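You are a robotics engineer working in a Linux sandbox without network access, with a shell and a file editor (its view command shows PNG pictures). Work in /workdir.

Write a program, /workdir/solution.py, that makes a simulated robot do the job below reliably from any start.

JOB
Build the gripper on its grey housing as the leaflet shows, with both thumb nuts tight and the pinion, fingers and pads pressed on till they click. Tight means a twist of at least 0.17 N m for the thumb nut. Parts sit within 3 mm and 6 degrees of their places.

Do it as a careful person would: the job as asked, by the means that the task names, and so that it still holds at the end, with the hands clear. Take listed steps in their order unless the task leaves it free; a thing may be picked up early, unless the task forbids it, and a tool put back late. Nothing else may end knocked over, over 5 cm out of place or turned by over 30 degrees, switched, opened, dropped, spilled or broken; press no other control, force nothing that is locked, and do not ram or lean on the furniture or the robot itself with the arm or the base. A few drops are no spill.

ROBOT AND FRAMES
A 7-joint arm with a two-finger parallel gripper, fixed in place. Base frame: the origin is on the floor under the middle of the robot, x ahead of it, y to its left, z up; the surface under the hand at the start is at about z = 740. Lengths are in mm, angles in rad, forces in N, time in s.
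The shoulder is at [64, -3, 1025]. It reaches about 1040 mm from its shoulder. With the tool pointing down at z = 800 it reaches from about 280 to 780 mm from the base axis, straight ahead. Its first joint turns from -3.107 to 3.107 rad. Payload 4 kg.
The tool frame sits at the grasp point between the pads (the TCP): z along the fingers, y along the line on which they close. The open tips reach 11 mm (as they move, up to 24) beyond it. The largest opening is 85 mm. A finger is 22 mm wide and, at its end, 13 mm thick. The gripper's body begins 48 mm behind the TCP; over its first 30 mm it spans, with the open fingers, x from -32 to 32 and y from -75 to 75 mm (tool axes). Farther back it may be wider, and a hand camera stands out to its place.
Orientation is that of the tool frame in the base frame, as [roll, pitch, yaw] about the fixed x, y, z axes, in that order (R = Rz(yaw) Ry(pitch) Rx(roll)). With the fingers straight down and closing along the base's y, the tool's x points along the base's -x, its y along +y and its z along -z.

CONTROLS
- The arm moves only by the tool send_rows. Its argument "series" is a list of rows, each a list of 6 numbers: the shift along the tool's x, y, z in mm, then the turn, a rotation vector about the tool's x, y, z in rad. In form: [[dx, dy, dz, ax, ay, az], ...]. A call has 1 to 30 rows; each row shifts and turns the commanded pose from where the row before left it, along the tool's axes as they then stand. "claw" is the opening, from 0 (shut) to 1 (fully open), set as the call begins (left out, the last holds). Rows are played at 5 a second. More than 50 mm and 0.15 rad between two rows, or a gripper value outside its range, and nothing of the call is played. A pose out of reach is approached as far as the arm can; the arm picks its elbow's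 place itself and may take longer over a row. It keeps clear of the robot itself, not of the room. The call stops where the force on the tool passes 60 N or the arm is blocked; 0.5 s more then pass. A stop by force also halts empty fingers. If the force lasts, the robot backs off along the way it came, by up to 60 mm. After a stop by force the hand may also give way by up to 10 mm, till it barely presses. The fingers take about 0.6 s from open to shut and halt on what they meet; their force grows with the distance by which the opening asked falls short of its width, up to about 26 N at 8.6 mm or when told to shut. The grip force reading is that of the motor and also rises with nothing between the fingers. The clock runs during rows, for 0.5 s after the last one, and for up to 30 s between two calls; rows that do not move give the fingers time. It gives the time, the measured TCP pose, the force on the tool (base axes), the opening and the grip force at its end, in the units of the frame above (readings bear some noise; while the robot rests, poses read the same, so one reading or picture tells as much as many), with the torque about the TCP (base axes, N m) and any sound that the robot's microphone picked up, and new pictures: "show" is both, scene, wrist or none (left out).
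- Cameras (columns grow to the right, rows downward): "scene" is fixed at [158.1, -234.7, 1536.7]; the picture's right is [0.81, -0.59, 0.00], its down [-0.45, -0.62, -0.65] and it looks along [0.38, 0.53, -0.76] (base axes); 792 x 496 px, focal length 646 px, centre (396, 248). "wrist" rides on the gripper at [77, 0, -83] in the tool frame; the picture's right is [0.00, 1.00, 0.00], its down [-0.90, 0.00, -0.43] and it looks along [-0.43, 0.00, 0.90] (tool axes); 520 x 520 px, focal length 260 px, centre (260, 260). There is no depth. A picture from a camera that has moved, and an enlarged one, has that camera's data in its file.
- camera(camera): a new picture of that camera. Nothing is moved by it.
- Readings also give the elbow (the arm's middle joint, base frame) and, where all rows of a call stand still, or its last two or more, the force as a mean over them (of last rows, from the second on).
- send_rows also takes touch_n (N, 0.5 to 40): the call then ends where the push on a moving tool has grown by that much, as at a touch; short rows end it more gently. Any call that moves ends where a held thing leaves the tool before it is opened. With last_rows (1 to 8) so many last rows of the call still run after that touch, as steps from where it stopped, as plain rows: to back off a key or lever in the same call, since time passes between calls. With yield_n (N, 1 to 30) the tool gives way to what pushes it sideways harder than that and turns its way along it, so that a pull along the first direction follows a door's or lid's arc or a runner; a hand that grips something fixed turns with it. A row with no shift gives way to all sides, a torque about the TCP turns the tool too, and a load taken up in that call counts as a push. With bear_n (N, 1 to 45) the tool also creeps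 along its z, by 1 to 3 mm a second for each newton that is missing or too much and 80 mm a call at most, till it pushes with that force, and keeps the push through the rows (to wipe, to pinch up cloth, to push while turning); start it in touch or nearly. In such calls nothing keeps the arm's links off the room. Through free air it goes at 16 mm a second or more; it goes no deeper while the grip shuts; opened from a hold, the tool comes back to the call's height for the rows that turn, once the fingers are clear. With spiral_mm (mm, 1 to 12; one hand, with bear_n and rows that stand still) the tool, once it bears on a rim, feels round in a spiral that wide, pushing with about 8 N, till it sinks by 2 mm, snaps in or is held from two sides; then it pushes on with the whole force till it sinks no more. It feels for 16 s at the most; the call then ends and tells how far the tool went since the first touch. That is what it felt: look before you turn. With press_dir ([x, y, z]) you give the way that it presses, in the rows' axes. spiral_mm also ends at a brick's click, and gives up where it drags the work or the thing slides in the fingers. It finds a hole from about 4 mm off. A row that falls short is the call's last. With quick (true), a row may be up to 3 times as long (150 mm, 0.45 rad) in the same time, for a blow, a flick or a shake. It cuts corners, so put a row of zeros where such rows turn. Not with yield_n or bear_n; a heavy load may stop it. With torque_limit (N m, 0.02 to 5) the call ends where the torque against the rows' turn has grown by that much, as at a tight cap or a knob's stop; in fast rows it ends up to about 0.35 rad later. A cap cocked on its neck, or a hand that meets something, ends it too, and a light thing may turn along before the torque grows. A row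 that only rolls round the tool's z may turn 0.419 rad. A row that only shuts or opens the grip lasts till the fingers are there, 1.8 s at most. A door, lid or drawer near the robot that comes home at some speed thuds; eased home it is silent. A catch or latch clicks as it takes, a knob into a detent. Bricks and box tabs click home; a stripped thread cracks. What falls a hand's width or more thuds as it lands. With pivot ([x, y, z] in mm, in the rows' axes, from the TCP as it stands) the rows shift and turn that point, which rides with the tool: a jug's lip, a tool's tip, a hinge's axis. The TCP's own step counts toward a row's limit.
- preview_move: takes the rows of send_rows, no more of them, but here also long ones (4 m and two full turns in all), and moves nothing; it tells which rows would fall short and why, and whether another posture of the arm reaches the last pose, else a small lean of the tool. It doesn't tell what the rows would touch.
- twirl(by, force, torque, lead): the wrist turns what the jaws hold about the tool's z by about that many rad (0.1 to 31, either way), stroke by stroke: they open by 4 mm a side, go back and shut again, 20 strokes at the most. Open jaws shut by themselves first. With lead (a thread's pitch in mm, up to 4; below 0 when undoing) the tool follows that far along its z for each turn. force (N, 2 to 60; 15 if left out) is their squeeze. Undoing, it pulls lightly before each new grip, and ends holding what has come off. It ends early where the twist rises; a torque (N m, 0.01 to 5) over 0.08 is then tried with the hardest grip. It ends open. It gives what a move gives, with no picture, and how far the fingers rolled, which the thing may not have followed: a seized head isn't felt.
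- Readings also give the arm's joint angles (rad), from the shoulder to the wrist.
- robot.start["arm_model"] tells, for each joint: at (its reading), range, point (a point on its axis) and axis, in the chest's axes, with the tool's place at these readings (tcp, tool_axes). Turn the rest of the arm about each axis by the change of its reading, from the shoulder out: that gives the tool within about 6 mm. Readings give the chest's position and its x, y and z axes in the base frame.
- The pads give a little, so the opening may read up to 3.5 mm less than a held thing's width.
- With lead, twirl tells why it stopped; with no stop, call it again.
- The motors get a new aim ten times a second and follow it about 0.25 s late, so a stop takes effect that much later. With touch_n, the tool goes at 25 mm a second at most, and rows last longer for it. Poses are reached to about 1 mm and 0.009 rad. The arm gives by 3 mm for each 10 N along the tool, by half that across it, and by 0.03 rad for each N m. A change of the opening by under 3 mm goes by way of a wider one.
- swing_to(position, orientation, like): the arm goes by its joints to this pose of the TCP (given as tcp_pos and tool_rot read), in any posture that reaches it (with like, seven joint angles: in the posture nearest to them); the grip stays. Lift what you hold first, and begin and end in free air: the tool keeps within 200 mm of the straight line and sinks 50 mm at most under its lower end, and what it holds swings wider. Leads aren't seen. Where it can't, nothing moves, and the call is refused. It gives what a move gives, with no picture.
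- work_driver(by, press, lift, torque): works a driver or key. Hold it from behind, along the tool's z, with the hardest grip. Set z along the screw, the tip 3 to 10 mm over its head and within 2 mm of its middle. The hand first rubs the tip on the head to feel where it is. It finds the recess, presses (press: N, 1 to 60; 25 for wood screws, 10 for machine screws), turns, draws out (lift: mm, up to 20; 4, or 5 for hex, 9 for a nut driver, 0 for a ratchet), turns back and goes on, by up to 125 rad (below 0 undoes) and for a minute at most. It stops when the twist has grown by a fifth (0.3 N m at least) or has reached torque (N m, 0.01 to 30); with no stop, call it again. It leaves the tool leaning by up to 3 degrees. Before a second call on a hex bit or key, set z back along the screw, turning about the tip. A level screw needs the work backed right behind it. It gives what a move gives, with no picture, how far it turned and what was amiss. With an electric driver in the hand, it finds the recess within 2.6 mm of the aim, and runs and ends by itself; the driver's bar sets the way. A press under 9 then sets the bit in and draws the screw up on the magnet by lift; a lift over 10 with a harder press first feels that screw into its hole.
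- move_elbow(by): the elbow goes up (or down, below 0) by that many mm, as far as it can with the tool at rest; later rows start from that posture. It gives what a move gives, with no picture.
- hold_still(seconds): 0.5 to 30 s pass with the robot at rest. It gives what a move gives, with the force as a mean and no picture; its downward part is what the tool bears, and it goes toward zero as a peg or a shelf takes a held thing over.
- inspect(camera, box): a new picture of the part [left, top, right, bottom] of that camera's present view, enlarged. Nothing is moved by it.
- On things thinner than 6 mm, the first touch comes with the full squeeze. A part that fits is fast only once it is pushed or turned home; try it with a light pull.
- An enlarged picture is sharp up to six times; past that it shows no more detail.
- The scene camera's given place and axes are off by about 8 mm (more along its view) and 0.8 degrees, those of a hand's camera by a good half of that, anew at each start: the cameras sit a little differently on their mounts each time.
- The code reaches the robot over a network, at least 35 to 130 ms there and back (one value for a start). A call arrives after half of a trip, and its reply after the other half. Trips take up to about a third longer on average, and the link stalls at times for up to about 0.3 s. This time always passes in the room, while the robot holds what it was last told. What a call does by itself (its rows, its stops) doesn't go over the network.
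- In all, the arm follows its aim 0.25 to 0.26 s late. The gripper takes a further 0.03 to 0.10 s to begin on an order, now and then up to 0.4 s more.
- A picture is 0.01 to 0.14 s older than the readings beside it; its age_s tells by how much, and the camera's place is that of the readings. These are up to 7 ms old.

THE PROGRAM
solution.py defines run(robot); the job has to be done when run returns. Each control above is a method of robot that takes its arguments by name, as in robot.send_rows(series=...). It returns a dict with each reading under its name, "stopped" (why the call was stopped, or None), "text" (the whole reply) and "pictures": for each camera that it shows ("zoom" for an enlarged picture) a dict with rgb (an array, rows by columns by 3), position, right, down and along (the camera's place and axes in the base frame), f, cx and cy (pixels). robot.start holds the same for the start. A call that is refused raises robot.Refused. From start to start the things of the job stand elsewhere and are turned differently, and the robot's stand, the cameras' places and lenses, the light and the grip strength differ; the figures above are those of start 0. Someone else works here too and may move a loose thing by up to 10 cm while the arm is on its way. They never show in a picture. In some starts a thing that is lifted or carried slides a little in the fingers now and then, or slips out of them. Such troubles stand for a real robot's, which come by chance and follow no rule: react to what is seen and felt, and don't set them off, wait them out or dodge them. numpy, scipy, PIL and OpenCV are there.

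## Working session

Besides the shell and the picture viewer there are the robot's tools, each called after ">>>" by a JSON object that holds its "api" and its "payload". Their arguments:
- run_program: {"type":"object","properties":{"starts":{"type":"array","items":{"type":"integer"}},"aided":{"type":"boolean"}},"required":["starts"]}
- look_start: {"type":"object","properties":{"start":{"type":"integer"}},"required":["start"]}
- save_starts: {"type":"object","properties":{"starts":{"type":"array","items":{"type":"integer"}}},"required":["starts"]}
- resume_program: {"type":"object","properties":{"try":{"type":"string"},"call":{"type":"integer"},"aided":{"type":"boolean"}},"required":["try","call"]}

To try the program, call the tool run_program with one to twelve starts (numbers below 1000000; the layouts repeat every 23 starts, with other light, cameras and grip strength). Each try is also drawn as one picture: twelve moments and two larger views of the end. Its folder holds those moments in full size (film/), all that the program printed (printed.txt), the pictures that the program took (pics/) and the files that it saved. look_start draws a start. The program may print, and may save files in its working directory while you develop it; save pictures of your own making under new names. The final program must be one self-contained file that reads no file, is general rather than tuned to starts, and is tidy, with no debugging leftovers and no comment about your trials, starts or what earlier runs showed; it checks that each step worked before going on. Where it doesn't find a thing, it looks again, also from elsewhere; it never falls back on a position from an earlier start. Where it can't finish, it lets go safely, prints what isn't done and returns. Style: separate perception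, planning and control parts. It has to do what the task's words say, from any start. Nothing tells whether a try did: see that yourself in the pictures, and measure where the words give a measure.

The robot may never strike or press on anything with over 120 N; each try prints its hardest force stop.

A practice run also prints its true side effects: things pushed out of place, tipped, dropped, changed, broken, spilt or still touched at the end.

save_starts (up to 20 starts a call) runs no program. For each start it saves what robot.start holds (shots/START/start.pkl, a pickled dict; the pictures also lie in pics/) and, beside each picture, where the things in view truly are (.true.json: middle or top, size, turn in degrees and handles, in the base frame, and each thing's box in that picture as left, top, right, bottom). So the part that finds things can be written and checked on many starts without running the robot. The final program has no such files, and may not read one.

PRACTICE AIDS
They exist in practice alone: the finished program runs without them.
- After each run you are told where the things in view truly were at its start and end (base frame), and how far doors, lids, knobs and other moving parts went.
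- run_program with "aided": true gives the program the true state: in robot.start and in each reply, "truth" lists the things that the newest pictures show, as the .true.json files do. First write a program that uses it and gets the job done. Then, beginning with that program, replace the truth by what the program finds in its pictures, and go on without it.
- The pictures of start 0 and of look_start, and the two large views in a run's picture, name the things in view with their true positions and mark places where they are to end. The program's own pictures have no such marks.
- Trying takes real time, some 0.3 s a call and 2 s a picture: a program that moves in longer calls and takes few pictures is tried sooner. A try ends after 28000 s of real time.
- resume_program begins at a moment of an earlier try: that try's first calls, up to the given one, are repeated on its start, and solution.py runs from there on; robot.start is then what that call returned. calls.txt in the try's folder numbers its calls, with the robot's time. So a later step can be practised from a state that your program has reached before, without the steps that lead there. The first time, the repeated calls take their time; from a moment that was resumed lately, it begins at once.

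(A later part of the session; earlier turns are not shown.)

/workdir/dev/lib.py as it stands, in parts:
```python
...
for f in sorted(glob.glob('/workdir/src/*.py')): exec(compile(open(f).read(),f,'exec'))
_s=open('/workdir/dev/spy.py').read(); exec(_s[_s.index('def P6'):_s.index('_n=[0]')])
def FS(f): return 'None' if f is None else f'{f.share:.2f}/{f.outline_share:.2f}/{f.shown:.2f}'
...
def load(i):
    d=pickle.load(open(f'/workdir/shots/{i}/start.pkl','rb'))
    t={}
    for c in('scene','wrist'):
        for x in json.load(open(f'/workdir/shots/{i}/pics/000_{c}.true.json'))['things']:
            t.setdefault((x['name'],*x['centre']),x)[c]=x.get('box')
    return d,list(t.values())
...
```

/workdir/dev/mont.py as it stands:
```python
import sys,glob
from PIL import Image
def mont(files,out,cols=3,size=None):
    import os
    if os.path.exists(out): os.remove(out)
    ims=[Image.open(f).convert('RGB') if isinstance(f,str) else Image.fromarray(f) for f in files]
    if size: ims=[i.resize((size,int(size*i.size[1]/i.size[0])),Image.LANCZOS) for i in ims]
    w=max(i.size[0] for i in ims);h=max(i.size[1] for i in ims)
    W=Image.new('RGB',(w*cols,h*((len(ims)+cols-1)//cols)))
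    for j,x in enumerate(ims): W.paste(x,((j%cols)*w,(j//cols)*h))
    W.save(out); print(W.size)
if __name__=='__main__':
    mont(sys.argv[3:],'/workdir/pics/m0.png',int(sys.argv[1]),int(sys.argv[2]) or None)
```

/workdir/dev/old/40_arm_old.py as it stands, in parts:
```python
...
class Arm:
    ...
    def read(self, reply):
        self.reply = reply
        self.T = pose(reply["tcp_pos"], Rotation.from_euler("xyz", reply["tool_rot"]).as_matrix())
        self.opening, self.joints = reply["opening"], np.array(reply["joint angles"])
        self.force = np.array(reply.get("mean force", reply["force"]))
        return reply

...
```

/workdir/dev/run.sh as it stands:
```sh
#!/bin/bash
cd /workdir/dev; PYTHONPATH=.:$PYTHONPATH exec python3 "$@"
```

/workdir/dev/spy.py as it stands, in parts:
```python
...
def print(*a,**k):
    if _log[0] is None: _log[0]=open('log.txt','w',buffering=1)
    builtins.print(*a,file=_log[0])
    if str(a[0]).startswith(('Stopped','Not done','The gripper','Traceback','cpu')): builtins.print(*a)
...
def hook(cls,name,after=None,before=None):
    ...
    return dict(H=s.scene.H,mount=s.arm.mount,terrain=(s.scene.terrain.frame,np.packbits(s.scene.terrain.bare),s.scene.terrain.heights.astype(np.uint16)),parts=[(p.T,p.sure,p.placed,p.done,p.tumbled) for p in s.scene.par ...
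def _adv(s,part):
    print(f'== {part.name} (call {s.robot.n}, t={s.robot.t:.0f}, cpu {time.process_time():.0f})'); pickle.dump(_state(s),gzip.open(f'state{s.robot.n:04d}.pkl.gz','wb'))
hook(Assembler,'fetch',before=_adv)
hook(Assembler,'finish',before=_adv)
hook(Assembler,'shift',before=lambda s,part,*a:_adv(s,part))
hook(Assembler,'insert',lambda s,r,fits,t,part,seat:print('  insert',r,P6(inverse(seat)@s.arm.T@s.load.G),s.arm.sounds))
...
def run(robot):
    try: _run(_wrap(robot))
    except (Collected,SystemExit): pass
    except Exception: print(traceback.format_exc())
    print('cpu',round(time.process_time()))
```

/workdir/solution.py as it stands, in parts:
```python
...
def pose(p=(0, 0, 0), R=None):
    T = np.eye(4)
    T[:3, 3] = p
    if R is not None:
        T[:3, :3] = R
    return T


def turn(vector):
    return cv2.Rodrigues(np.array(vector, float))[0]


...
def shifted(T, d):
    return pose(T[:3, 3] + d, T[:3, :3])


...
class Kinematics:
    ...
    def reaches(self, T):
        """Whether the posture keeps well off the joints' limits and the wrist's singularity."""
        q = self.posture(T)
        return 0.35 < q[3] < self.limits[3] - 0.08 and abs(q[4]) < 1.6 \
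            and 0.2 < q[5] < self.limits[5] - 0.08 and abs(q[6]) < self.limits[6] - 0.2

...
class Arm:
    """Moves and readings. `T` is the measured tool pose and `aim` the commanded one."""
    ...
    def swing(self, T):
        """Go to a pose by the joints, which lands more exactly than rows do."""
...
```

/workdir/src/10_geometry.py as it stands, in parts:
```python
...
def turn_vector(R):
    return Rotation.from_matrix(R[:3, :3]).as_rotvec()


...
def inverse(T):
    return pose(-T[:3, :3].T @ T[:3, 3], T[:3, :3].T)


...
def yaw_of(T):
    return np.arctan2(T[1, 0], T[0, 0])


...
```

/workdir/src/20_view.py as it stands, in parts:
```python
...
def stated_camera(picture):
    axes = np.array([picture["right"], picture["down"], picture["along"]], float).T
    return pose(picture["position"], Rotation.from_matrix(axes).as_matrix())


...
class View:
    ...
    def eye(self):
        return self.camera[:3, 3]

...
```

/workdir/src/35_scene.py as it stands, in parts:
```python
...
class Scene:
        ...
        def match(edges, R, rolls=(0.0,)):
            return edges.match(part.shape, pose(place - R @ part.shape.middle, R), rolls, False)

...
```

```bash
cd /workdir; python3 - <<'EOF'
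s=open('dev/spy.py').read()
s=s.replace("def _adv(s,part):\n","def _adv(s,part):\n    _fits.clear()\n")
s=s.replace("hook(Assembler,'fetch',before=_adv)","hook(Assembler,'fetch',before=_adv)\nhook(Assembler,'look_all_round',before=lambda *a:_fits.clear())\nhook(Assembler,'look_over',before=lambda *a:_fits.clear())")
s=s.replace("print('cpu',round(time.process_time()))","import resource; print('cpu',round(time.process_time()),'rss',resource.getrusage(0).ru_maxrss//1024)")
open('dev/spy.py','w').write(s)
EOF
grep -n -E "blue finger" runs/035_start51/log.txt | cut -c1-200 | head -30; grep -E "tell|housing|onseat" runs/035_start51/log.txt | cut -c1-150 | head -40
```

```text
15:  tell blue finger 0.80/0.95/1.00 n=1 0.1s ([472.8, -49.6, 784.5], 42, 0) [431] d004_tell_blue_finger
291:== blue finger (call 256, t=878, cpu 118)
297:  tell blue finger 0.74/0.64/0.75 n=3 0.8s ([473.9, -48.9, 784.5], 43, 0) [160, 160, 174] d050_tell_blue_finger
298:  confirm blue finger True ([1.3, -0.2, 0.0], [0.0, -0.0, 0.018])
299:  fitting blue finger 0.2s (6, 20, 31, 0.03, [0.0, 0.0, 0.0])
303:  tell blue finger 0.93/0.94/0.92 n=1 0.1s ([473.9, -48.6, 784.5], 42, 0) [362] d051_tell_blue_finger
304:  confirm blue finger True ([0.17, 0.21, -0.0], [0.0, 0.0, -0.013])
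312:== blue finger (call 273, t=918, cpu 169)
317:  looked 0.2s unsure: ['blue finger']
318:  suspects blue finger [[468.0, -50.0, 751.0]]
320:  looked 0.2s unsure: ['blue finger']
321:  suspects blue finger [[473.0, -57.0, 751.0]]
323:  looked 0.2s unsure: ['blue finger']
324:  suspects blue finger [[474.0, -44.0, 751.0]]
329:  identify blue finger True at [474.0, -50.0, 773.0] views=4 n=191 69s 0.61/0.78/0.93 ([474.7, -50.6, 784.5], -134, 0, False) d053_ident_blue_finger
330:  fitting blue finger 0.1s (6, 20, 31, 0.03, [0.0, 0.0, 0.0])
334:  tell blue finger 0.91/0.90/0.94 n=1 0.1s ([474.5, -50.2, 784.5], -134, 0) [353] d054_tell_blue_finger
335:  confirm blue finger True ([-0.1, -0.42, -0.0], [-0.0, -0.0, -0.0])
343:  inhand blue finger [('0.91/0.90/0.90', [0.02, -0.09, 0.0], [-0.001, 0.001, 0.001]), ('0.91/0.91/0.90', [-0.06, -0.12, 0.15], [-0.001, 0.001, 0.004]), ('0.90/0.90/0.83', [-0.14, -0.09, 0.49], [-0
349:== blue finger (call 307, t=1064, cpu 243)
353:  onseat blue finger 0.84/0.97/0.83 views=2 off [0.55, 0.01, 1.22] [-0.0, -0.0, -0.3] d056_seat_blue_finger
392:  onseat blue finger 0.69/0.76/0.84 views=2 off [0.73, -0.01, 1.66] [-0.2, -0.0, 0.2] d062_seat_blue_finger
  housing 2.5s ([521.69, 219.95, 741.5], [0.0, 0.0, -1.573]) ([0.65, -4.74, -6.74], [-0.01, 0.006, 0.003]) [0.63, 0.63, 0.75, 0.67, 0.67, 0.7, 0.63]
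  tell cover 0.87/0.79/0.98 n=1 0.2s ([644.6, 318.1, 745.4], 96, 0) [543] d001_tell_cover
  tell blue rack 0.84/0.89/1.00 n=2 0.3s ([555.0, -177.4, 758.5], 155, 0) [643, -523] d002_tell_blue_rack
  tell red rack 0.65/0.72/1.00 n=6 1.4s ([434.9, 476.1, 758.5], 176, 0) [436, -527, 431, -493, 469, -489] d003_tell_red_rack
  tell blue finger 0.80/0.95/1.00 n=1 0.1s ([472.8, -49.6, 784.5], 42, 0) [431] d004_tell_blue_finger
  tell red finger 0.80/0.97/0.81 n=1 0.1s ([355.6, 161.2, 784.5], 42, 0) [312] d005_tell_red_finger
  tell servo 0.27/0.48/1.00 n=6 1.3s ([481.1, 391.4, 765.9], 141, 0) [-58, -58, -212, -253, -142, -167] d006_tell_servo
  tell servo None n=6 0.9s None [-62, 32, 66, 66, 66, 66] d007_tell_servo
  tell servo None n=6 0.7s None [-98, 13, 38, 40] d008_tell_servo
  tell servo 0.83/0.88/1.00 n=6 0.8s ([417.9, 275.4, 765.9], -173, 0) [-234, -176, 304, 157, 303, 148] d009_tell_servo
  tell sensor pad 0.84/0.99/1.00 n=1 0.1s ([618.8, -97.4, 753.4], 138, 0) [290] d010_tell_sensor_pad
  tell rubber pad 0.88/0.97/1.00 n=1 0.1s ([485.3, 385.5, 753.4], 141, 0) [223] d011_tell_rubber_pad
  tell thumb nut at the blue end 0.93/0.90/1.00 n=1 0.1s ([561.1, 15.4, 748.5], 6, 0) [179] d012_tell_thumb_nut_a
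  tell thumb nut at the red end 0.82/0.72/1.00 n=1 0.1s ([667.2, 0.6, 748.5], -6, 0) [134] d013_tell_thumb_nut_a
  tell pinion 0.04/0.03/0.57 n=3 0.8s ([176.8, 540.7, 750.5], 0, 0) [-194, -288, -288] d014_tell_pinion
  tell pinion 0.89/0.89/0.78 n=1 0.1s ([638.9, 517.5, 750.5], 4, 0) [422] d015_tell_pinion
  tell servo 0.92/0.98/0.75 n=2 0.2s ([418.1, 274.9, 765.9], -173, 0) [235, 119] d017_tell_servo
  tell servo 0.94/0.96/1.00 n=2 0.1s ([418.0, 275.4, 765.9], -173, 0) [425, 280] d018_tell_servo
  onseat servo 0.91/0.94/0.76 views=2 off [-0.63, -0.07, 0.76] [0.1, 0.1, -0.1] d020_seat_servo
  tell pinion 1.00/1.00/0.83 n=1 0.1s ([639.0, 517.2, 750.5], 4, 0) [393] d021_tell_pinion
  tell pinion 0.94/0.94/0.75 n=1 0.1s ([639.0, 516.8, 750.5], 4, 0) [431] d022_tell_pinion
  tell pinion 0.91/0.87/0.73 n=1 0.1s ([385.5, 331.9, 750.5], 1, 0) [394] d024_tell_pinion
  tell pinion 0.89/0.93/1.00 n=1 0.1s ([385.6, 332.0, 750.5], 0, 0) [504] d025_tell_pinion
  onseat pinion 0.89/0.91/1.00 views=2 off [-0.14, -0.25, 0.92] [0.0, -0.1, -0.1] d027_seat_pinion
  tell blue rack 0.85/0.88/0.77 n=2 0.3s ([556.4, -175.7, 758.5], 155, 0) [488, -228] d028_tell_blue_rack
  tell blue rack 0.93/0.96/1.00 n=2 0.2s ([556.4, -176.2, 758.5], 155, 0) [750, -380] d029_tell_blue_rack
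  onseat blue rack 0.83/0.84/0.80 views=2 off [0.17, 0.03, 1.09] [0.0, 0.1, 0.0] d031_seat_blue_rack
  onseat pinion 0.89/0.90/0.95 views=2 off [-0.38, -0.06, 0.62] [0.1, -0.1, -0.4] d032_seat_pinion
  tell red rack 0.88/0.92/0.89 n=2 0.3s ([434.5, 475.2, 758.5], 176, 0) [602, -344] d033_tell_red_rack
  tell red rack 0.76/0.76/0.87 n=2 0.2s ([434.9, 475.9, 758.5], 176, 0) [507, -426] d034_tell_red_rack
  onseat red rack 0.81/0.91/0.79 views=2 off [-0.01, 0.43, 1.16] [0.0, 0.0, 0.0] d036_seat_red_rack
  tell cover 0.83/0.74/0.99 n=1 0.1s ([644.6, 318.7, 745.4], 96, 0) [605] d037_tell_cover
  tell cover 0.97/0.97/0.99 n=1 0.1s ([644.6, 318.3, 745.4], 96, 0) [644] d038_tell_cover
  onseat cover 0.87/0.87/0.82 views=2 off [-0.81, 0.42, 0.37] [0.4, -0.1, 0.2] d040_seat_cover
  tell thumb nut at the blue end 0.82/0.97/1.00 n=1 0.1s ([561.6, 15.4, 748.5], 6, 0) [150] d041_tell_thumb_nut_a
  tell thumb nut at the blue end 0.99/0.99/1.00 n=1 0.1s ([561.8, 16.0, 748.5], 6, 0) [204] d042_tell_thumb_nut_a
  onseat thumb nut at the blue end 0.96/0.96/1.00 views=2 off [-0.18, 0.39, 1.37] [0.0, 0.0, 0.0] d044_seat_thumb_nut_a
  tell thumb nut at the red end 0.90/1.00/1.00 n=1 0.1s ([668.0, 1.0, 748.5], -6, 0) [169] d045_tell_thumb_nut_a
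  tell thumb nut at the red end 0.94/0.97/1.00 n=1 0.1s ([667.6, 1.5, 748.5], -6, 0) [190] d046_tell_thumb_nut_a
  onseat thumb nut at the red end 0.95/0.97/1.00 views=2 off [-0.01, 0.05, 1.43] [0.0, -0.0, 0.0] d048_seat_thumb_nut_a
```

```bash
cd /workdir; python3 - <<'EOF'
import glob,re,numpy as np,collections
D=collections.defaultdict(list)
for f in sorted(glob.glob('runs/02[3-9]*/log.txt')+glob.glob('runs/03*/log.txt')):
    for l in open(f):
        m=re.match(r'  onseat (.*?) ([\d.]+)/([\d.]+)/([\d.]+) views=(\d) off \[(.*?)\] \[(.*?)\]',l)
        if m:
            n=m[1].split()[-1] if 'nut' not in m[1] else 'nut'
            D[n].append([float(m[2]),*map(float,m[6].split(',')),*map(float,m[7].split(',')),f])
for n,v in D.items():
    a=np.array([x[:7] for x in v]); 
    print(n,len(a),'share min',np.sort(a[:,0])[:4],'z',np.round(np.percentile(a[:,3],[0,5,50,95]),2),np.sort(a[:,3])[-4:],'xy',np.sort(np.hypot(a[:,1],a[:,2])).round(1)[-4:],'tilt',np.sort(np.hypot(a[:,4],a[:,5])).round(1)[-3:],'yaw',np.sort(np.abs(a[:,6]))[-3:])
EOF
grep -h "^  housing" runs/02[3-9]*/log.txt runs/03*/log.txt | sed -E 's/.*s \(\[[-0-9.]+, [-0-9.]+, ([0-9.]+)\].*\) (\[.*\])$/\1 \2/' | sort -n | awk '{print $1}' | tr '\n' ' '
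```

```text
servo 45 share min [0.48 0.76 0.79 0.79] z [-0.68 -0.48  0.15  0.81] [0.81 0.81 1.01 1.18] xy [0.8 0.8 0.8 0.9] tilt [0.4 1.7 1.9] yaw [0.7 0.9 1.4]
pinion 94 share min [0.58 0.58 0.63 0.68] z [-0.92 -0.29  0.5   1.05] [1.07 1.16 1.18 1.27] xy [0.8 0.9 0.9 0.9] tilt [0.3 0.3 0.5] yaw [1.8 2.  4. ]
rack 115 share min [0.49 0.53 0.59 0.61] z [-1.23 -0.27  0.66  1.4 ] [1.43 1.47 1.47 1.5 ] xy [1.4 1.7 1.8 2.6] tilt [0.4 0.4 0.5] yaw [1.9 3.1 3.4]
cover 29 share min [0.75 0.75 0.78 0.82] z [-0.19 -0.09  0.37  0.93] [0.75 0.85 0.99 1.06] xy [1.2 1.2 1.2 1.6] tilt [0.4 0.4 0.6] yaw [0.2 0.3 0.3]
nut 47 share min [0.82 0.84 0.88 0.89] z [0.03 0.08 0.77 1.47] [1.43 1.49 1.56 1.77] xy [0.5 0.5 0.6 0.6] tilt [0. 0. 0.] yaw [0. 0. 0.]
finger 78 share min [0.47 0.49 0.64 0.67] z [-0.34  0.05  0.98  1.82] [1.84 1.85 1.89 1.94] xy [1.2 1.3 1.3 1.4] tilt [0.5 0.5 0.5] yaw [0.8 0.8 0.8]
pad 34 share min [0.77 0.79 0.81 0.82] z [0.17 0.21 0.92 1.62] [1.52 1.59 1.69 1.77] xy [1.1 1.1 1.4 1.4] tilt [0.3 0.3 0.4] yaw [0.5 0.5 0.6]
739.74 739.77 739.78 739.84 740.04 740.12 740.12 740.13 740.13 740.14 740.19 740.24 740.27 740.28 740.28 740.45 740.46 740.48 740.5 740.51 740.51 740.56 740.58 740.61 740.62 740.62 740.66 740.75 740.76 740.76 740.78 740.79 740.81 740.82 740.87 740.9 740.9 740.98 741.05 741.1 741.27 741.28 741.28 741.28 741.32 741.39 741.5 
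```

```bash
cd /workdir; grep -E "onseat .* 0\.[0-5][0-9]/[0-9.]+/[0-9.]+ views" runs/02[3-9]*/log.txt runs/03*/log.txt | cut -c1-200; grep -E "onseat .* 0\.6[0-9]/[0-9.]+/[0-9.]+ views" runs/02[3-9]*/log.txt runs/03*/log.txt | cut -c1-200
```

```text
runs/027_start3/log.txt:  onseat servo 0.48/0.57/0.77 views=2 off [-0.22, 0.38, 0.01] [0.2, 0.1, 0.3] d027_seat_servo
runs/027_start3/log.txt:  onseat pinion 0.58/0.56/1.00 views=2 off [0.06, -0.2, 0.19] [0.3, -0.1, -0.7] d035_seat_pinion
runs/029_start1/log.txt:  onseat blue finger 0.47/0.50/0.86 views=2 off [0.49, -0.39, 1.08] [-0.3, 0.0, 0.3] d072_seat_blue_finger
runs/029_start5/log.txt:  onseat blue finger 0.49/0.55/0.85 views=2 off [-0.68, 0.26, 1.77] [-0.1, -0.1, -0.7] d071_seat_blue_finger
runs/030_start3/log.txt:  onseat blue rack 0.59/0.62/0.24 views=2 off [-0.19, -1.31, 0.15] [0.1, -0.2, 1.9] d047_seat_blue_rack
runs/031_start3/log.txt:  onseat blue rack 0.49/0.49/0.17 views=2 off [-0.25, -1.69, 0.35] [0.1, -0.2, 3.1] d001_seat_blue_rack
runs/035_start51/log.txt:  onseat blue rack 0.53/0.50/0.25 views=2 off [-0.49, -2.56, 0.95] [0.0, 0.0, 3.4] d052_seat_blue_rack
runs/035_start54/log.txt:  onseat pinion 0.58/0.55/0.94 views=2 off [0.13, 0.31, 0.84] [0.0, 0.0, -0.0] d031_seat_pinion
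runs/029_start5/log.txt:  onseat blue finger 0.68/0.78/0.83 views=2 off [-0.75, 0.36, 1.18] [-0.1, -0.1, 0.0] d067_seat_blue_finger
runs/030_start7/log.txt:  onseat pinion 0.68/0.68/0.94 views=2 off [0.22, -0.02, -0.15] [0.0, -0.0, 0.3] d028_seat_pinion
runs/030_start7/log.txt:  onseat blue rack 0.61/0.39/0.18 views=2 off [-0.75, -1.67, 0.88] [-0.1, 0.1, 1.8] d048_seat_blue_rack
runs/030_start7/log.txt:  onseat blue finger 0.67/0.75/0.83 views=2 off [-0.24, 0.33, 0.81] [-0.2, -0.1, 0.1] d052_seat_blue_finger
runs/030_start7/log.txt:  onseat blue finger 0.64/0.65/0.84 views=2 off [-0.01, 0.78, 1.11] [-0.3, -0.0, -0.2] d064_seat_blue_finger
runs/032_start12/log.txt:  onseat pinion 0.69/0.65/0.97 views=2 off [0.26, -0.05, 0.58] [0.1, -0.0, 1.1] d049_seat_pinion
runs/032_start4/log.txt:  onseat pinion 0.63/0.72/0.96 views=2 off [0.75, 0.17, 0.59] [0.0, -0.0, 1.0] d041_seat_pinion
runs/033_start4/log.txt:  onseat pinion 0.68/0.70/0.96 views=2 off [0.58, 0.08, 0.79] [0.2, -0.1, 0.6] d048_seat_pinion
runs/034_start46/log.txt:  onseat blue rack 0.69/0.76/0.15 views=2 off [-0.45, -0.88, -0.64] [0.0, 0.0, 0.6] d050_seat_blue_rack
runs/034_start55/log.txt:  onseat blue finger 0.69/0.75/0.83 views=2 off [-0.26, 0.66, 0.63] [-0.4, -0.0, 0.4] d053_seat_blue_finger
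runs/034_start55/log.txt:  onseat blue finger 0.69/0.80/0.83 views=2 off [-0.16, 0.65, 0.96] [-0.5, -0.0, 0.4] d059_seat_blue_finger
runs/034_start59/log.txt:  onseat red finger 0.68/0.71/0.82 views=2 off [-0.6, 0.2, 0.87] [-0.1, -0.0, 0.5] d101_seat_red_finger
runs/034_start63/log.txt:  onseat blue rack 0.66/0.62/0.18 views=2 off [0.21, -1.39, -0.28] [0.0, 0.1, 1.5] d042_seat_blue_rack
runs/035_start50/log.txt:  onseat blue rack 0.69/0.66/0.80 views=2 off [0.62, 0.52, 1.38] [-0.0, 0.0, -0.6] d031_seat_blue_rack
runs/035_start51/log.txt:  onseat blue finger 0.69/0.76/0.84 views=2 off [0.73, -0.01, 1.66] [-0.2, -0.0, 0.2] d062_seat_blue_finger
```

```bash
cd /workdir; python3 - <<'EOF'
import cv2,numpy as np
fs=['runs/029_start1/d072_seat_blue_finger.jpg','runs/029_start5/d071_seat_blue_finger.jpg','runs/035_start51/d052_seat_blue_rack.jpg','runs/035_start54/d031_seat_pinion.jpg','runs/027_start3/d027_seat_servo.jpg','runs/034_start63/d042_seat_blue_rack.jpg']
im=[cv2.resize(cv2.imread(f),(800,400)) for f in fs]
cv2.imwrite('/tmp/m.png',np.vstack([np.hstack(im[i:i+2]) for i in (0,2,4)]))
EOF
sed -n 291,316p runs/035_start51/log.txt | cut -c1-170; grep -B3 -A3 d072_seat runs/029_start1/log.txt | cut -c1-150
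```

```text
== blue finger (call 256, t=878, cpu 118)
    #257 swing  t=880 p=[536.6, 210.5, 920.2] F=[0.3, 0.0, -0.4] M=0.01 o=36.2 j3=-0.02 j7=1.59
    #259 swing  t=890 p=[528.1, 228.5, 920.2] F=[-0.3, -0.1, 0.1] M=0.04 o=36.2 j3=0.03 j7=-1.57
  onseat blue rack 0.70/0.69/0.18 views=2 off [-0.16, -0.96, 0.9] [0.0, 0.1, 1.6] d049_seat_blue_rack
    #261 swing  t=896 p=[466.3, -48.4, 951.8] F=[-0.9, 0.0, 0.1] M=-0.01 o=36.2 j3=-0.01 j7=0.00
  looked 49.5s unsure: []
  tell blue finger 0.74/0.64/0.75 n=3 0.8s ([473.9, -48.9, 784.5], 43, 0) [160, 160, 174] d050_tell_blue_finger
  confirm blue finger True ([1.3, -0.2, 0.0], [0.0, -0.0, 0.018])
  fitting blue finger 0.2s (6, 20, 31, 0.03, [0.0, 0.0, 0.0])
    #264 send_1 claw=0.235 t=899 p=[466.4, -48.4, 951.6] F=[-0.13, 0.0, 0.19] M=-0.02 o=19.9 j3=-0.01 j7=0.00
    #265 swing  t=903 p=[473.9, -49.0, 883.8] F=[-0.3, 0.1, -0.7] M=0.01 o=19.9 j3=0.03 j7=-0.69
    #266 send_1 touch_n=8 t=905 p=[473.1, -47.5, 860.3] F=[0.8, 0.6, -0.2] M=0.04 o=19.9 j3=0.03 j7=-0.69
  tell blue finger 0.93/0.94/0.92 n=1 0.1s ([473.9, -48.6, 784.5], 42, 0) [362] d051_tell_blue_finger
  confirm blue finger True ([0.17, 0.21, -0.0], [0.0, 0.0, -0.013])
    #268 swing  t=908 p=[473.8, -48.6, 859.4] F=[-0.5, -0.4, -0.1] M=-0.02 o=19.9 j3=-0.00 j7=-0.73
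    #269 send_8 touch_n=5 t=911 p=[473.3, -47.3, 829.2] F=[0.5, 0.0, -0.1] M=0.02 o=19.9 j3=0.00 j7=-0.73
    #270 send_1 claw=0 t=913 p=[473.5, -47.4, 829.3] F=[-0.13, 0.29, 0.15] M=0.0 o=5.6 j3=0.00 j7=-0.73
    #271 send_2  t=915 p=[473.7, -48.4, 854.0] F=[0.2, 0.3, 0.1] M=0.0 o=0.0 j3=0.00 j7=-0.72
    #272 send_18  t=916 p=[473.5, -48.3, 854.7] F=[0.4, -0.7, 1.6] M=0.0 o=0.0 j3=0.00 j7=-0.72 stopped in row 1: the held thing left the tool; the commanded pose is now 
Trouble: the part slipped out of the fingers.
    #273 send_2  t=918 p=[474.2, -48.9, 914.4] F=[-0.9, -0.5, -1.0] M=-0.02 o=0.0 j3=0.01 j7=-0.72
== blue finger (call 273, t=918, cpu 169)
    #274 swing  t=922 p=[526.8, 228.9, 919.8] F=[-0.3, -0.4, -0.4] M=0.02 o=0.0 j3=0.03 j7=-1.57
    #276 swing  t=934 p=[535.3, 210.9, 920.1] F=[0.2, 0.8, 0.2] M=0.0 o=0.0 j3=0.01 j7=1.59
  onseat blue rack 0.53/0.50/0.25 views=2 off [-0.49, -2.56, 0.95] [0.0, 0.0, 3.4] d052_seat_blue_rack
    #278 swing  t=943 p=[473.9, -49.5, 1028.6] F=[-0.8, 0.2, 0.5] M=0.0 o=0.0 j3=0.01 j7=0.01
== sensor pad (call 434, t=1283, cpu 96)
    #435 swing  t=1288 p=[553.4, 322.9, 1016.8] F=[0.2, -0.2, 0.6] M=0.02 o=20.9 j3=-0.05 j7=1.54
    #437 swing  t=1298 p=[563.4, 318.2, 1016.6] F=[0.6, 0.2, -0.8] M=0.04 o=20.9 j3=0.02 j7=-1.55
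  onseat blue finger 0.47/0.50/0.86 views=2 off [0.49, -0.39, 1.08] [-0.3, 0.0, 0.3] d072_seat_blue_finger
    #439 swing  t=1304 p=[534.7, 308.6, 1145.7] F=[-0.4, -0.2, 0.3] M=0.0 o=20.9 j3=-0.04 j7=-0.02
  looked 0.2s unsure: ['sensor pad']
  suspects sensor pad [[562.0, 324.0, 919.0], [156.0, 663.0, 748.0]]
```

View /tmp/m.png

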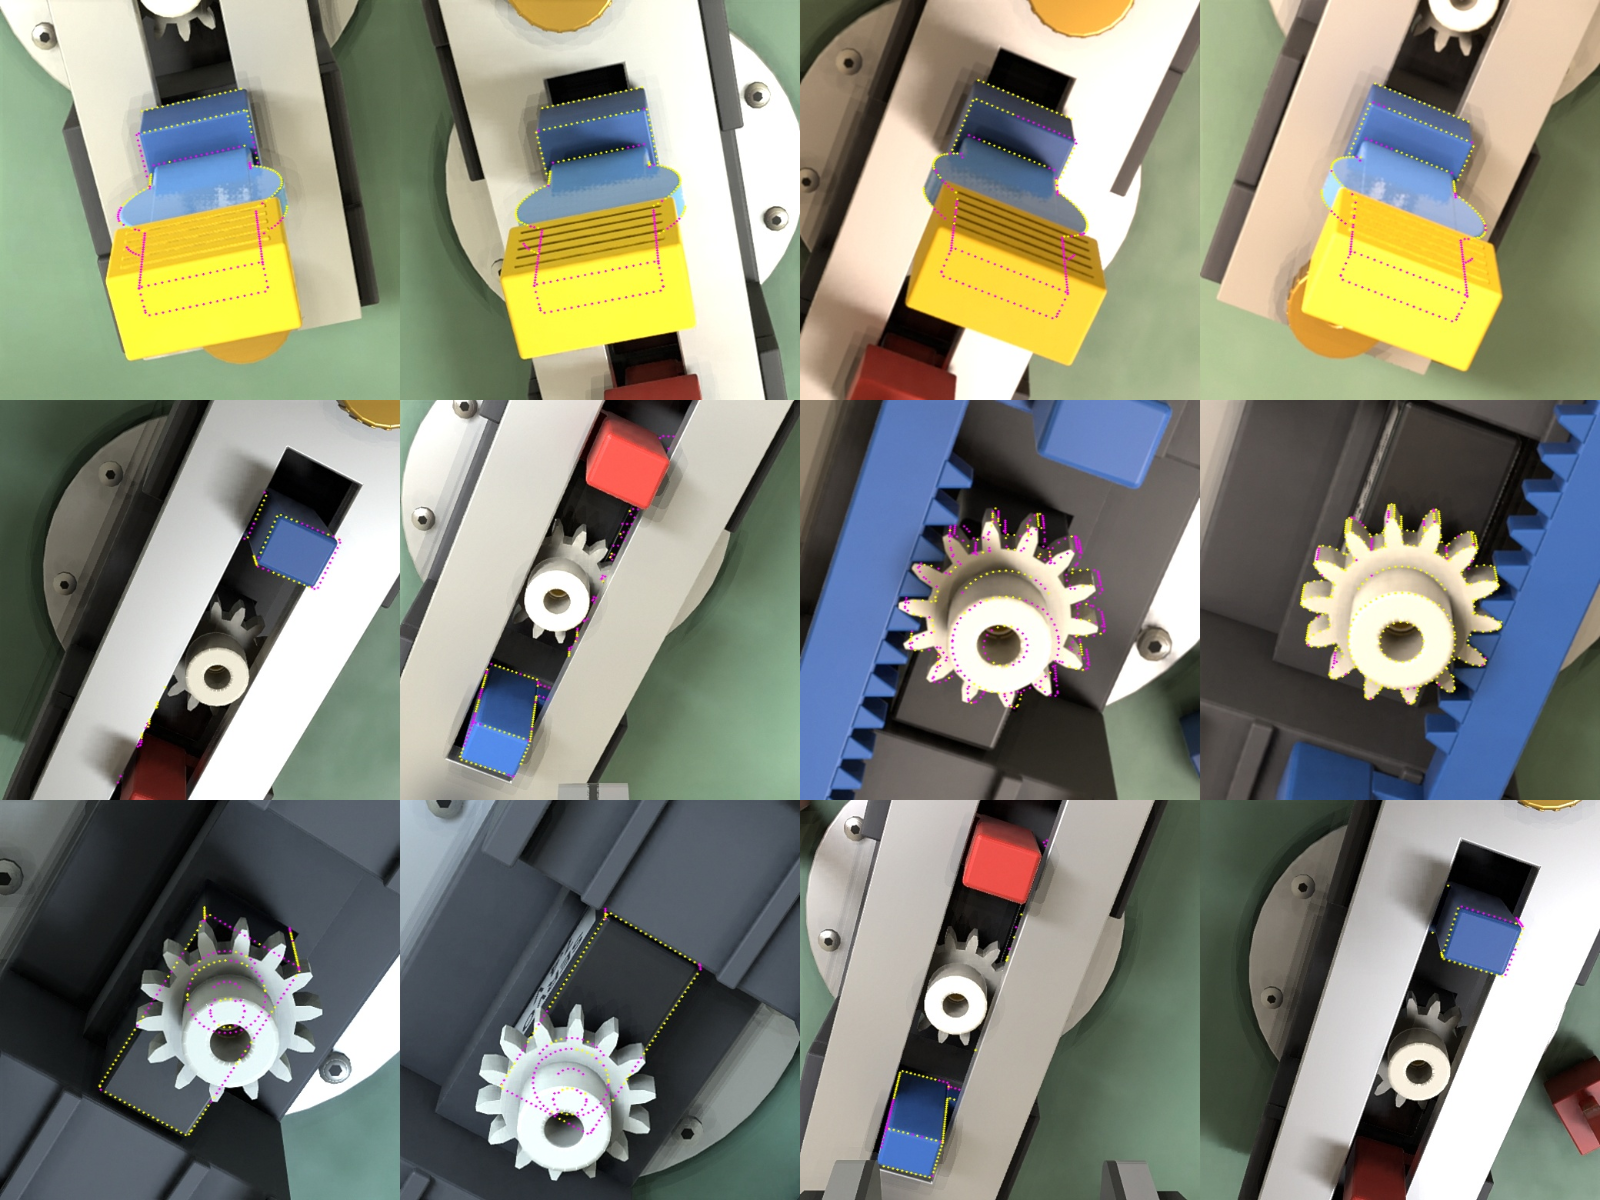

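```bash
cd /workdir; cat > dev/stale.py <<'EOF'
from lib import *
for R in sys.argv[1:]:
    d=f'/workdir/runs/{R}'
    V=pickle.load(open(d+'/views.pkl','rb'))
    js=[j for j in sorted(glob.glob(d+'/pics/*.json')) if 'true' not in j and not j.split('/')[-1].startswith('000')]
    print(R,len(V),len(js),js[0][-20:],list(json.load(open(js[0])).keys()))
    m0=None; out=[]
    for v,j in zip(V,js):
        p=json.load(open(j)); m=inverse(v['tool'])@stated_camera(p)
        if m0 is None: m0=m
        e=inverse(m0)@m
        out.append((v['call'],np.linalg.norm(e[:3,3]),np.linalg.norm(turn_vector(e))*1000,p.get('age_s')))
    a=np.array([o[1:3] for o in out]); print(np.percentile(a,[50,90,99,100],axis=0).round(2).T)
    print([(o[0],round(o[1],2),round(o[2],1),o[3]) for o in out if o[1]>.5 or o[2]>3])
EOF
dev/run.sh stale.py 035_start51 035_start54 034_start63 034_start59 2>&1 | cut -c1-600; grep -B8 d031_seat_pinion runs/035_start54/log.txt | cut -c1-160
```

```text
035_start51 116 116 /pics/004_wrist.json ['position', 'right', 'down', 'along', 'f', 'cx', 'cy', 'age_s']
[[1.32 2.31 2.85 3.24]
 [1.28 2.08 4.32 4.44]]
[(5, np.float64(0.69), np.float64(2.1), 0.045), (7, np.float64(2.09), np.float64(0.5), 0.044), (9, np.float64(2.17), np.float64(1.4), 0.033), (11, np.float64(3.24), np.float64(1.7), 0.048), (13, np.float64(0.64), np.float64(1.3), 0.021), (15, np.float64(2.07), np.float64(0.8), 0.038), (17, np.float64(1.93), np.float64(1.3), 0.03), (19, np.float64(0.56), np.float64(0.6), 0.051), (20, np.float64(0.62), np.float64(0.9), 0.031), (21, np.float64(0.62), np.float64(0.9), 0.022), (22, np.float64(0.62), np.float64(0.8), 0.04), (23, np.float64(0.62), np.float64(0.8), 0.033), (24, np.float64(0.62), np.fl
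035_start54 73 73 /pics/004_wrist.json ['position', 'right', 'down', 'along', 'f', 'cx', 'cy', 'age_s']
[[1.03 2.73 3.27 3.52]
 [2.03 3.88 5.28 5.52]]
[(7, np.float64(2.53), np.float64(2.9), 0.032), (9, np.float64(2.91), np.float64(5.5), 0.04), (11, np.float64(3.16), np.float64(5.2), 0.024), (15, np.float64(1.51), np.float64(2.0), 0.043), (17, np.float64(2.52), np.float64(1.9), 0.027), (35, np.float64(1.25), np.float64(1.4), 0.053), (39, np.float64(0.78), np.float64(2.6), 0.045), (40, np.float64(0.67), np.float64(4.0), 0.038), (44, np.float64(2.1), np.float64(2.7), 0.048), (59, np.float64(0.68), np.float64(2.0), 0.046), (63, np.float64(2.41), np.float64(3.9), 0.038), (72, np.float64(1.86), np.float64(1.8), 0.042), (82, np.float64(2.46), np.f
034_start63 98 98 /pics/004_wrist.json ['position', 'right', 'down', 'along', 'f', 'cx', 'cy', 'age_s']
[[1.08 2.25 2.72 2.82]
 [2.22 3.49 4.02 4.18]]
[(7, np.float64(2.03), np.float64(2.6), 0.031), (9, np.float64(2.0), np.float64(2.6), 0.019), (11, np.float64(2.82), np.float64(3.6), 0.042), (15, np.float64(1.92), np.float64(3.6), 0.032), (17, np.float64(2.41), np.float64(3.1), 0.026), (19, np.float64(0.28), np.float64(3.0), 0.048), (20, np.float64(0.14), np.float64(3.1), 0.047), (21, np.float64(0.14), np.float64(3.1), 0.021), (22, np.float64(0.14), np.float64(3.2), 0.024), (23, np.float64(0.14), np.float64(3.1), 0.03), (24, np.float64(0.14), np.float64(3.1), 0.018), (25, np.float64(0.14), np.float64(3.1), 0.02), (26, np.float64(0.14), np.fl
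034_start59 216 216 /pics/005_wrist.json ['position', 'right', 'down', 'along', 'f', 'cx', 'cy', 'age_s']
[[1.4  2.75 3.46 3.8 ]
 [2.13 3.28 4.55 4.81]]
[(5, np.float64(0.53), np.float64(2.6), 0.034), (7, np.float64(1.95), np.float64(1.1), 0.023), (9, np.float64(2.13), np.float64(2.1), 0.041), (11, np.float64(3.8), np.float64(1.8), 0.046), (15, np.float64(2.41), np.float64(2.4), 0.034), (17, np.float64(2.24), np.float64(2.8), 0.032), (20, np.float64(0.3), np.float64(3.1), 0.026), (21, np.float64(0.39), np.float64(3.1), 0.027), (22, np.float64(0.3), np.float64(3.2), 0.031), (23, np.float64(0.3), np.float64(3.1), 0.042), (24, np.float64(0.3), np.float64(3.2), 0.05), (25, np.float64(0.39), np.float64(3.2), 0.034), (26, np.float64(0.39), np.float6
== blue rack (call 128, t=273, cpu 44)
    #129 send_1  t=274 p=[520.9, 129.9, 890.2] F=[0.3, 0.3, -0.2] M=0.0 o=22.7 j3=-0.00 j7=1.29
    #130 swing  t=275 p=[536.8, 169.5, 926.3] F=[0.0, 0.2, -0.6] M=0.0 o=22.7 j3=-0.01 j7=1.57
    #132 swing  t=285 p=[527.4, 170.0, 926.4] F=[0.0, 0.6, 0.6] M=0.02 o=22.7 j3=0.04 j7=-1.55
  onseat blue rack 0.76/0.84/0.77 views=2 off [0.37, -0.08, 1.47] [-0.0, -0.1, -0.0] d030_seat_blue_rack
== red rack (call 133, t=285, cpu 44)
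    #134 swing  t=287 p=[518.2, 170.5, 913.9] F=[0.6, 0.6, 0.9] M=0.0 o=22.7 j3=0.04 j7=-1.55
    #136 swing  t=297 p=[527.0, 169.5, 914.0] F=[0.0, 0.1, 0.5] M=-0.02 o=22.7 j3=-0.02 j7=1.56
  onseat pinion 0.58/0.55/0.94 views=2 off [0.13, 0.31, 0.84] [0.0, 0.0, -0.0] d031_seat_pinion
```

```bash
cd /workdir; cat > dev/stale.py <<'EOF'
from lib import *
np.set_printoptions(precision=2,suppress=True,linewidth=200)
for R in sys.argv[1:]:
    d=f'/workdir/runs/{R}'
    V=pickle.load(open(d+'/views.pkl','rb'))
    js=[j for j in sorted(glob.glob(d+'/pics/*.json')) if 'true' not in j and not j.split('/')[-1].startswith('000')]
    C=[stated_camera(json.load(open(j))) for j in js]; T=[v['tool'] for v in V]
    A=np.vstack([np.c_[t[:3,:3],np.eye(3)] for t in T]); b=np.concatenate([(c-t)[:3,3] for c,t in zip(C,T)])
    x=np.linalg.lstsq(A,b,rcond=None)[0]; r=(b-A@x).reshape(-1,3)
    print(R,x,'resid',np.percentile(np.linalg.norm(r,axis=1),[50,90,100]))
    m=np.array([(inverse(t)@c)[:3,3] for c,t in zip(C,T)]); rot=np.array([turn_vector(inverse(inverse(T[0])@C[0])@inverse(t)@c)*1000 for c,t in zip(C,T)])
    if R==sys.argv[1]:
        for v,mm,rr,t in list(zip(V,m,rot,T))[:70]: print(v['call'],mm,rr,t[:3,3].round(),round(np.degrees(yaw_of(t))))
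EOF
dev/run.sh stale.py 035_start54 035_start51 034_start63 034_start59 2>&1 | cut -c1-200
```

```text
035_start54 [ 76.93  -0.03 -82.88  -1.39   1.18   0.63] resid [0.33 0.54 1.3 ]
3 [ 76.15  -1.65 -83.74] [ 0. -0.  0.] [ 504.  144. 1084.] 18
5 [ 75.98  -1.8  -83.56] [ 2.07 -0.26 -0.61] [491.  25. 939.] 19
7 [ 75.06   0.42 -82.79] [ 0.64 -2.5  -1.31] [522. 140. 939.] -50
9 [ 75.62   1.2  -84.  ] [ 1.48 -5.07  1.61] [622. 270. 939.] -75
11 [ 76.8    1.41 -84.1 ] [-0.96 -4.71 -1.95] [517. 206. 955.] -124
13 [ 75.82  -1.74 -83.87] [1.08 0.17 0.7 ] [412. 252. 939.] 19
15 [ 77.54  -1.23 -84.18] [-1.63 -0.48  0.98] [507. 180. 939.] 90
17 [ 78.4   -0.61 -84.16] [-1.72 -0.52 -0.56] [666. 141. 939.] 114
19 [ 76.06  -1.74 -83.4 ] [0.99 0.04 0.6 ] [ 526.  166. 1054.] 20
20 [ 76.19  -1.8  -83.29] [0.74 0.09 0.43] [ 526.  166. 1054.] 20
21 [ 76.19  -1.8  -83.29] [0.75 0.09 0.38] [ 526.  166. 1054.] 20
22 [ 76.19  -1.8  -83.29] [0.71 0.14 0.43] [ 526.  166. 1054.] 20
23 [ 76.19  -1.8  -83.29] [0.76 0.09 0.45] [ 526.  166. 1054.] 20
24 [ 76.19  -1.8  -83.29] [0.76 0.07 0.49] [ 526.  166. 1054.] 20
25 [ 76.19  -1.8  -83.29] [0.71 0.14 0.43] [ 526.  166. 1054.] 20
26 [ 76.19  -1.8  -83.29] [0.71 0.14 0.43] [ 526.  166. 1054.] 20
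27 [ 76.19  -1.8  -83.29] [0.71 0.14 0.43] [ 526.  166. 1054.] 20
28 [ 76.19  -1.8  -83.29] [0.72 0.09 0.43] [ 526.  166. 1054.] 20
29 [ 76.19  -1.8  -83.29] [0.72 0.09 0.43] [ 526.  166. 1054.] 20
30 [ 76.19  -1.8  -83.29] [0.76 0.09 0.45] [ 526.  166. 1054.] 20
31 [ 76.19  -1.8  -83.29] [0.76 0.09 0.45] [ 526.  166. 1054.] 20
32 [ 76.19  -1.8  -83.29] [0.76 0.09 0.45] [ 526.  166. 1054.] 20
33 [ 76.19  -1.8  -83.29] [0.71 0.14 0.43] [ 526.  166. 1054.] 20
35 [ 75.37  -0.77 -83.33] [ 0.78 -1.05  0.35] [ 523. -105. 1054.] -12
37 [ 76.52  -1.6  -83.91] [-0.4  -0.39  0.4 ] [ 500.  414. 1052.] 43
39 [ 75.99  -1.82 -83.  ] [1.26 2.   1.13] [625. 184. 970.] 19
40 [ 75.9   -2.17 -83.4 ] [1.91 3.27 1.15] [625. 184. 970.] 19
44 [ 78.22  -1.37 -83.5 ] [-2.2   0.01  1.62] [626. 185. 790.] 91
52 [ 76.51  -1.79 -83.55] [1.48 0.38 1.65] [683.  80. 779.] 45
58 [ 76.47  -1.56 -83.55] [-0.38 -1.01  1.02] [467. 299. 928.] 37
59 [ 76.65  -1.3  -83.45] [-0.78 -1.58  0.99] [467. 299. 928.] 37
63 [ 74.76   0.3  -83.45] [ 2.31 -2.44 -1.95] [467. 304. 823.] -48
72 [ 78.    -1.55 -83.69] [-1.63  0.48  0.62] [522. 180. 834.] 90
82 [ 78.45  -0.82 -83.46] [-1.94 -1.74  0.53] [528. 176. 902.] 111
84 [ 75.27   0.76 -83.75] [ 2.03 -4.26 -1.97] [519. 177. 901.] -69
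86 [ 76.4   -1.65 -83.41] [ 0.73 -1.51  0.87] [548. 326. 899.] 34
87 [ 76.35  -1.56 -83.51] [ 0.82 -1.79  1.15] [548. 326. 899.] 34
91 [ 76.5   -1.95 -83.65] [ 0.88 -0.22 -0.1 ] [552. 333. 798.] 33
99 [ 76.04  -1.34 -83.55] [ 1.82 -0.49  0.09] [522. 169. 862.] 25
106 [ 78.39  -0.91 -83.2 ] [-2.39 -0.63  1.55] [527. 170. 914.] 110
108 [ 75.29   0.92 -83.35] [ 1.37 -2.87 -1.96] [518. 170. 914.] -70
110 [ 75.06  -0.69 -83.75] [ 1.93 -1.08  0.32] [ 654. -143.  942.] -13
111 [ 75.01  -0.89 -83.85] [ 1.93 -1.01  0.5 ] [ 654. -143.  942.] -13
115 [ 75.89   1.27 -83.75] [ 0.68 -4.3  -0.8 ] [666. -99. 808.] -97
124 [ 77.8   -1.47 -83.7 ] [-1.18  0.07 -0.24] [521. 131. 861.] 90
131 [ 78.61  -0.82 -83.44] [-2.28 -1.51  1.32] [537. 170. 926.] 110
133 [ 75.42   0.92 -83.7 ] [ 1.21 -3.63 -1.1 ] [527. 170. 926.] -70
135 [ 75.78   1.8  -84.3 ] [ 1.63 -3.41 -0.8 ] [518. 170. 914.] -70
137 [ 78.31  -0.7  -83.72] [-1.6  -1.58 -0.24] [527. 170. 914.] 110
139 [ 76.85  -1.95 -83.4 ] [ 0.01  1.34 -0.5 ] [420. 428. 943.] 50
140 [ 76.85  -1.95 -83.4 ] [-0.07  1.31 -0.59] [420. 428. 943.] 50
144 [ 74.91  -0.75 -83.5 ] [ 2.91 -2.2  -0.33] [434. 461. 807.] -16
152 [ 75.43  -1.18 -83.55] [ 1.49 -0.21  0.71] [521. 209. 863.] 0
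159 [ 75.22   0.93 -83.  ] [ 2.23 -4.28 -0.62] [506. 170. 926.] -69
161 [ 78.54  -1.05 -83.61] [-3.   -0.99  1.  ] [516. 170. 926.] 110
163 [ 76.11  -1.53 -83.37] [0.11 0.68 0.24] [684.  92. 970.] 9
164 [ 76.14  -1.73 -83.67] [ 0.46  0.96 -0.15] [684.  92. 970.] 9
168 [ 76.63  -1.93 -83.55] [0.25 0.04 0.7 ] [669.  95. 783.] 45
176 [ 77.83  -1.66 -83.66] [-0.52  0.15  0.11] [521. 171. 871.] 90
182 [ 78.62  -0.92 -83.51] [-2.62 -2.   -0.21] [527. 169. 912.] 110
184 [ 75.43   0.69 -83.3 ] [ 0.87 -2.11 -1.83] [518. 169. 912.] -70
186 [ 75.36  -0.35 -83.75] [ 2.42 -2.28  0.74] [ 491. -180.  893.] -22
187 [ 75.41  -0.48 -83.75] [ 2.52 -2.08  0.73] [ 491. -180.  893.] -22
191 [ 75.28  -0.57 -83.  ] [ 0.36 -1.17 -0.63] [ 499. -180.  787.] -26
199 [ 78.02  -1.59 -83.26] [-0.72  0.22  1.06] [523.  89. 866.] 83
220 [ 75.29   1.33 -83.05] [ 0.7  -3.11  0.69] [517.  91. 925.] -79
222 [ 78.37  -1.25 -83.15] [-2.53 -0.34  0.94] [526.  90. 925.] 101
224 [ 75.38  -1.   -83.93] [ 3.26 -1.97 -0.49] [577. -13. 892.] -1
225 [ 75.38  -1.   -83.93] [ 3.12 -1.97 -0.49] [577. -13. 892.] -1
229 [ 75.58  -1.   -83.75] [ 2.73 -1.76  0.2 ] [584. -10. 790.] 6
035_start51 [ 76.9   -0.02 -83.23   0.82  -0.89   0.23] resid [0.31 0.64 1.43]
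034_start63 [ 76.86  -0.05 -82.93   1.05   1.11   0.49] resid [0.22 0.41 0.71]
034_start59 [ 76.86  -0.02 -82.85   1.42  -0.89   0.68] resid [0.29 0.5  1.81]
```

```bash
cd /workdir; cat src/*.py > solution.py; cat >> solution.py <<'EOF'


def run(robot):
    arm=Arm(robot); T0=arm.T
    def TT(r): return pose(r["tcp_pos"], Rotation.from_euler("xyz", r["tool_rot"]).as_matrix())
    r=robot.inspect(camera='wrist',box=[100,100,300,300]); print(list(r.keys())); print(r['text'])
    r=robot.camera(camera='wrist'); print(list(r.keys())); print(r['text'])
    rng=np.random.default_rng(0)
    for i in range(14):
        d=rng.normal(size=3)*(8 if i%2 else 40)
        T=shifted(T0,d)@pose(R=turn(Z*(rng.uniform(-1.5,1.5) if i%2==0 else 0)))
        T0=pose(T0[:3,3],T[:3,:3])
        if not arm.kinematics.reaches(T): T0=TT(robot.start); continue
        arm.swing(T); out=[np.round((arm.T-T)[:3,3],2).tolist()]
        for k in range(3):
            r=robot.inspect(camera='wrist',box=[100,100,300,300]); c=stated_camera(r['pictures']['zoom'])
            out.append((r.get('time_s'),np.round((TT(r)-T)[:3,3],2).tolist() if 'tcp_pos' in r else None,np.round((c-T@arm.mount)[:3,3],2).tolist()))
        print(out)
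EOF
```

```text
(no output)
```

>>> {"api": "run_program", "payload": {"starts": [0], "aided": true}}

```text
start 0: the program ran to its end; ended at 55 s after 58 calls; force stops 0; side effects: none; picture: runs/036_start0/film.png
truly, at the start (base frame, mm): servo middle [670.0, 104.0, 764.0], turned 35.0 degrees; slotted cover middle [407.0, 291.0, 744.0], turned -11.0 degrees; toothed rack middle [542.0, 411.0, 757.0], turned 92.0 degrees; toothed rack middle [443.0, 130.0, 757.0], turned -150.0 degrees; pinion middle [655.0, 439.0, 749.0], turned 7.0 degrees; gripper finger middle [417.0, 553.0, 783.0], turned -137.0 degrees; rubber pad middle [479.0, 476.0, 752.0], turned -86.0 degrees; thumb nut middle [655.0, -7.0, 747.0], turned -10.0 degrees; gripper finger middle [518.0, 35.0, 783.0], turned 54.0 degrees; sensor pad middle [575.0, -100.0, 752.0], turned 160.0 degrees; thumb nut middle [610.0, 94.0, 747.0], turned 4.0 degrees
truly, at the end (base frame, mm): servo middle [670.0, 104.0, 764.0], turned 35.0 degrees; slotted cover middle [407.0, 291.0, 744.0], turned -11.0 degrees; toothed rack middle [542.0, 411.0, 757.0], turned 92.0 degrees; toothed rack middle [443.0, 130.0, 757.0], turned -150.0 degrees; pinion middle [655.0, 439.0, 749.0], turned 7.0 degrees; gripper finger middle [417.0, 553.0, 783.0], turned -137.0 degrees; rubber pad middle [479.0, 476.0, 752.0], turned -86.0 degrees; thumb nut middle [655.0, -7.0, 747.0], turned -10.0 degrees; gripper finger middle [518.0, 35.0, 783.0], turned 54.0 degrees; sensor pad middle [575.0, -100.0, 752.0], turned 160.0 degrees; thumb nut middle [610.0, 94.0, 747.0], turned 4.0 degrees
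['stopped', 'text', '2.60 times; it has an f, cx and cy of its own', 'truth', 'pictures']
2.60 times; it has an f, cx and cy of its own
['stopped', 'text', 'taken', 'truth', 'pictures']
taken
[[-0.33, 0.28, 0.08], (None, None, [0.77, 1.69, -0.25]), (None, None, [0.87, 1.69, -0.25]), (None, None, [0.87, 1.69, -0.25])]
[[-0.41, 0.11, -0.13], (None, None, [0.79, 1.62, -0.16]), (None, None, [0.89, 1.62, -0.06]), (None, None, [0.89, 1.62, -0.06])]
[[0.12, 0.05, 0.32], (None, None, [0.79, 0.26, 0.1]), (None, None, [0.79, 0.26, 0.1]), (None, None, [0.79, 0.26, 0.1])]
[[-0.13, 0.0, -0.05], (None, None, [0.44, 0.52, -0.36]), (None, None, [0.54, 0.52, -0.36]), (None, None, [0.64, 0.52, -0.36])]
[[0.14, -0.11, 0.17], (None, None, [1.0, -0.34, -0.14]), (None, None, [1.1, -0.34, -0.14]), (None, None, [1.1, -0.34, -0.24])]
[[0.51, 0.46, -0.17], (None, None, [1.27, 0.53, -0.18]), (None, None, [1.07, 0.53, -0.18]), (None, None, [0.97, 0.53, -0.18])]
[[0.34, -0.79, 0.14], (None, None, [0.46, -0.9, 0.44]), (None, None, [0.36, -0.8, 0.34]), (None, None, [0.26, -0.8, 0.34])]
[[-0.35, 0.45, 0.17], (None, None, [0.06, 0.14, 0.17]), (None, None, [0.16, 0.14, 0.27]), (None, None, [0.26, 0.04, 0.27])]
[[0.01, 0.19, -0.32], (None, None, [0.62, 0.13, -0.63]), (None, None, [0.72, 0.23, -0.53]), (None, None, [0.72, 0.23, -0.53])]
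[[0.17, 0.07, 0.18], (None, None, [0.58, -0.09, -0.13]), (None, None, [0.58, 0.01, -0.23]), (None, None, [0.48, 0.01, -0.23])]
[[-0.71, -0.25, -0.02], (None, None, [-1.63, 0.41, -0.29]), (None, None, [-1.63, 0.41, -0.29]), (None, None, [-1.63, 0.41, -0.19])]
[[-0.05, -0.13, 0.09], (None, None, [-1.26, 0.33, -0.29]), (None, None, [-1.16, 0.33, -0.39]), (None, None, [-1.16, 0.33, -0.19])]
[[0.46, 0.55, -0.38], (None, None, [-0.83, 3.09, -1.05]), (None, None, [-0.83, 3.09, -1.05]), (None, None, [-0.83, 2.99, -1.05])]
[[-0.06, 0.22, 0.09], (None, None, [-1.26, 2.56, -0.39]), (None, None, [-1.06, 2.56, -0.69]), (None, None, [-1.16, 2.46, -0.59])]
```

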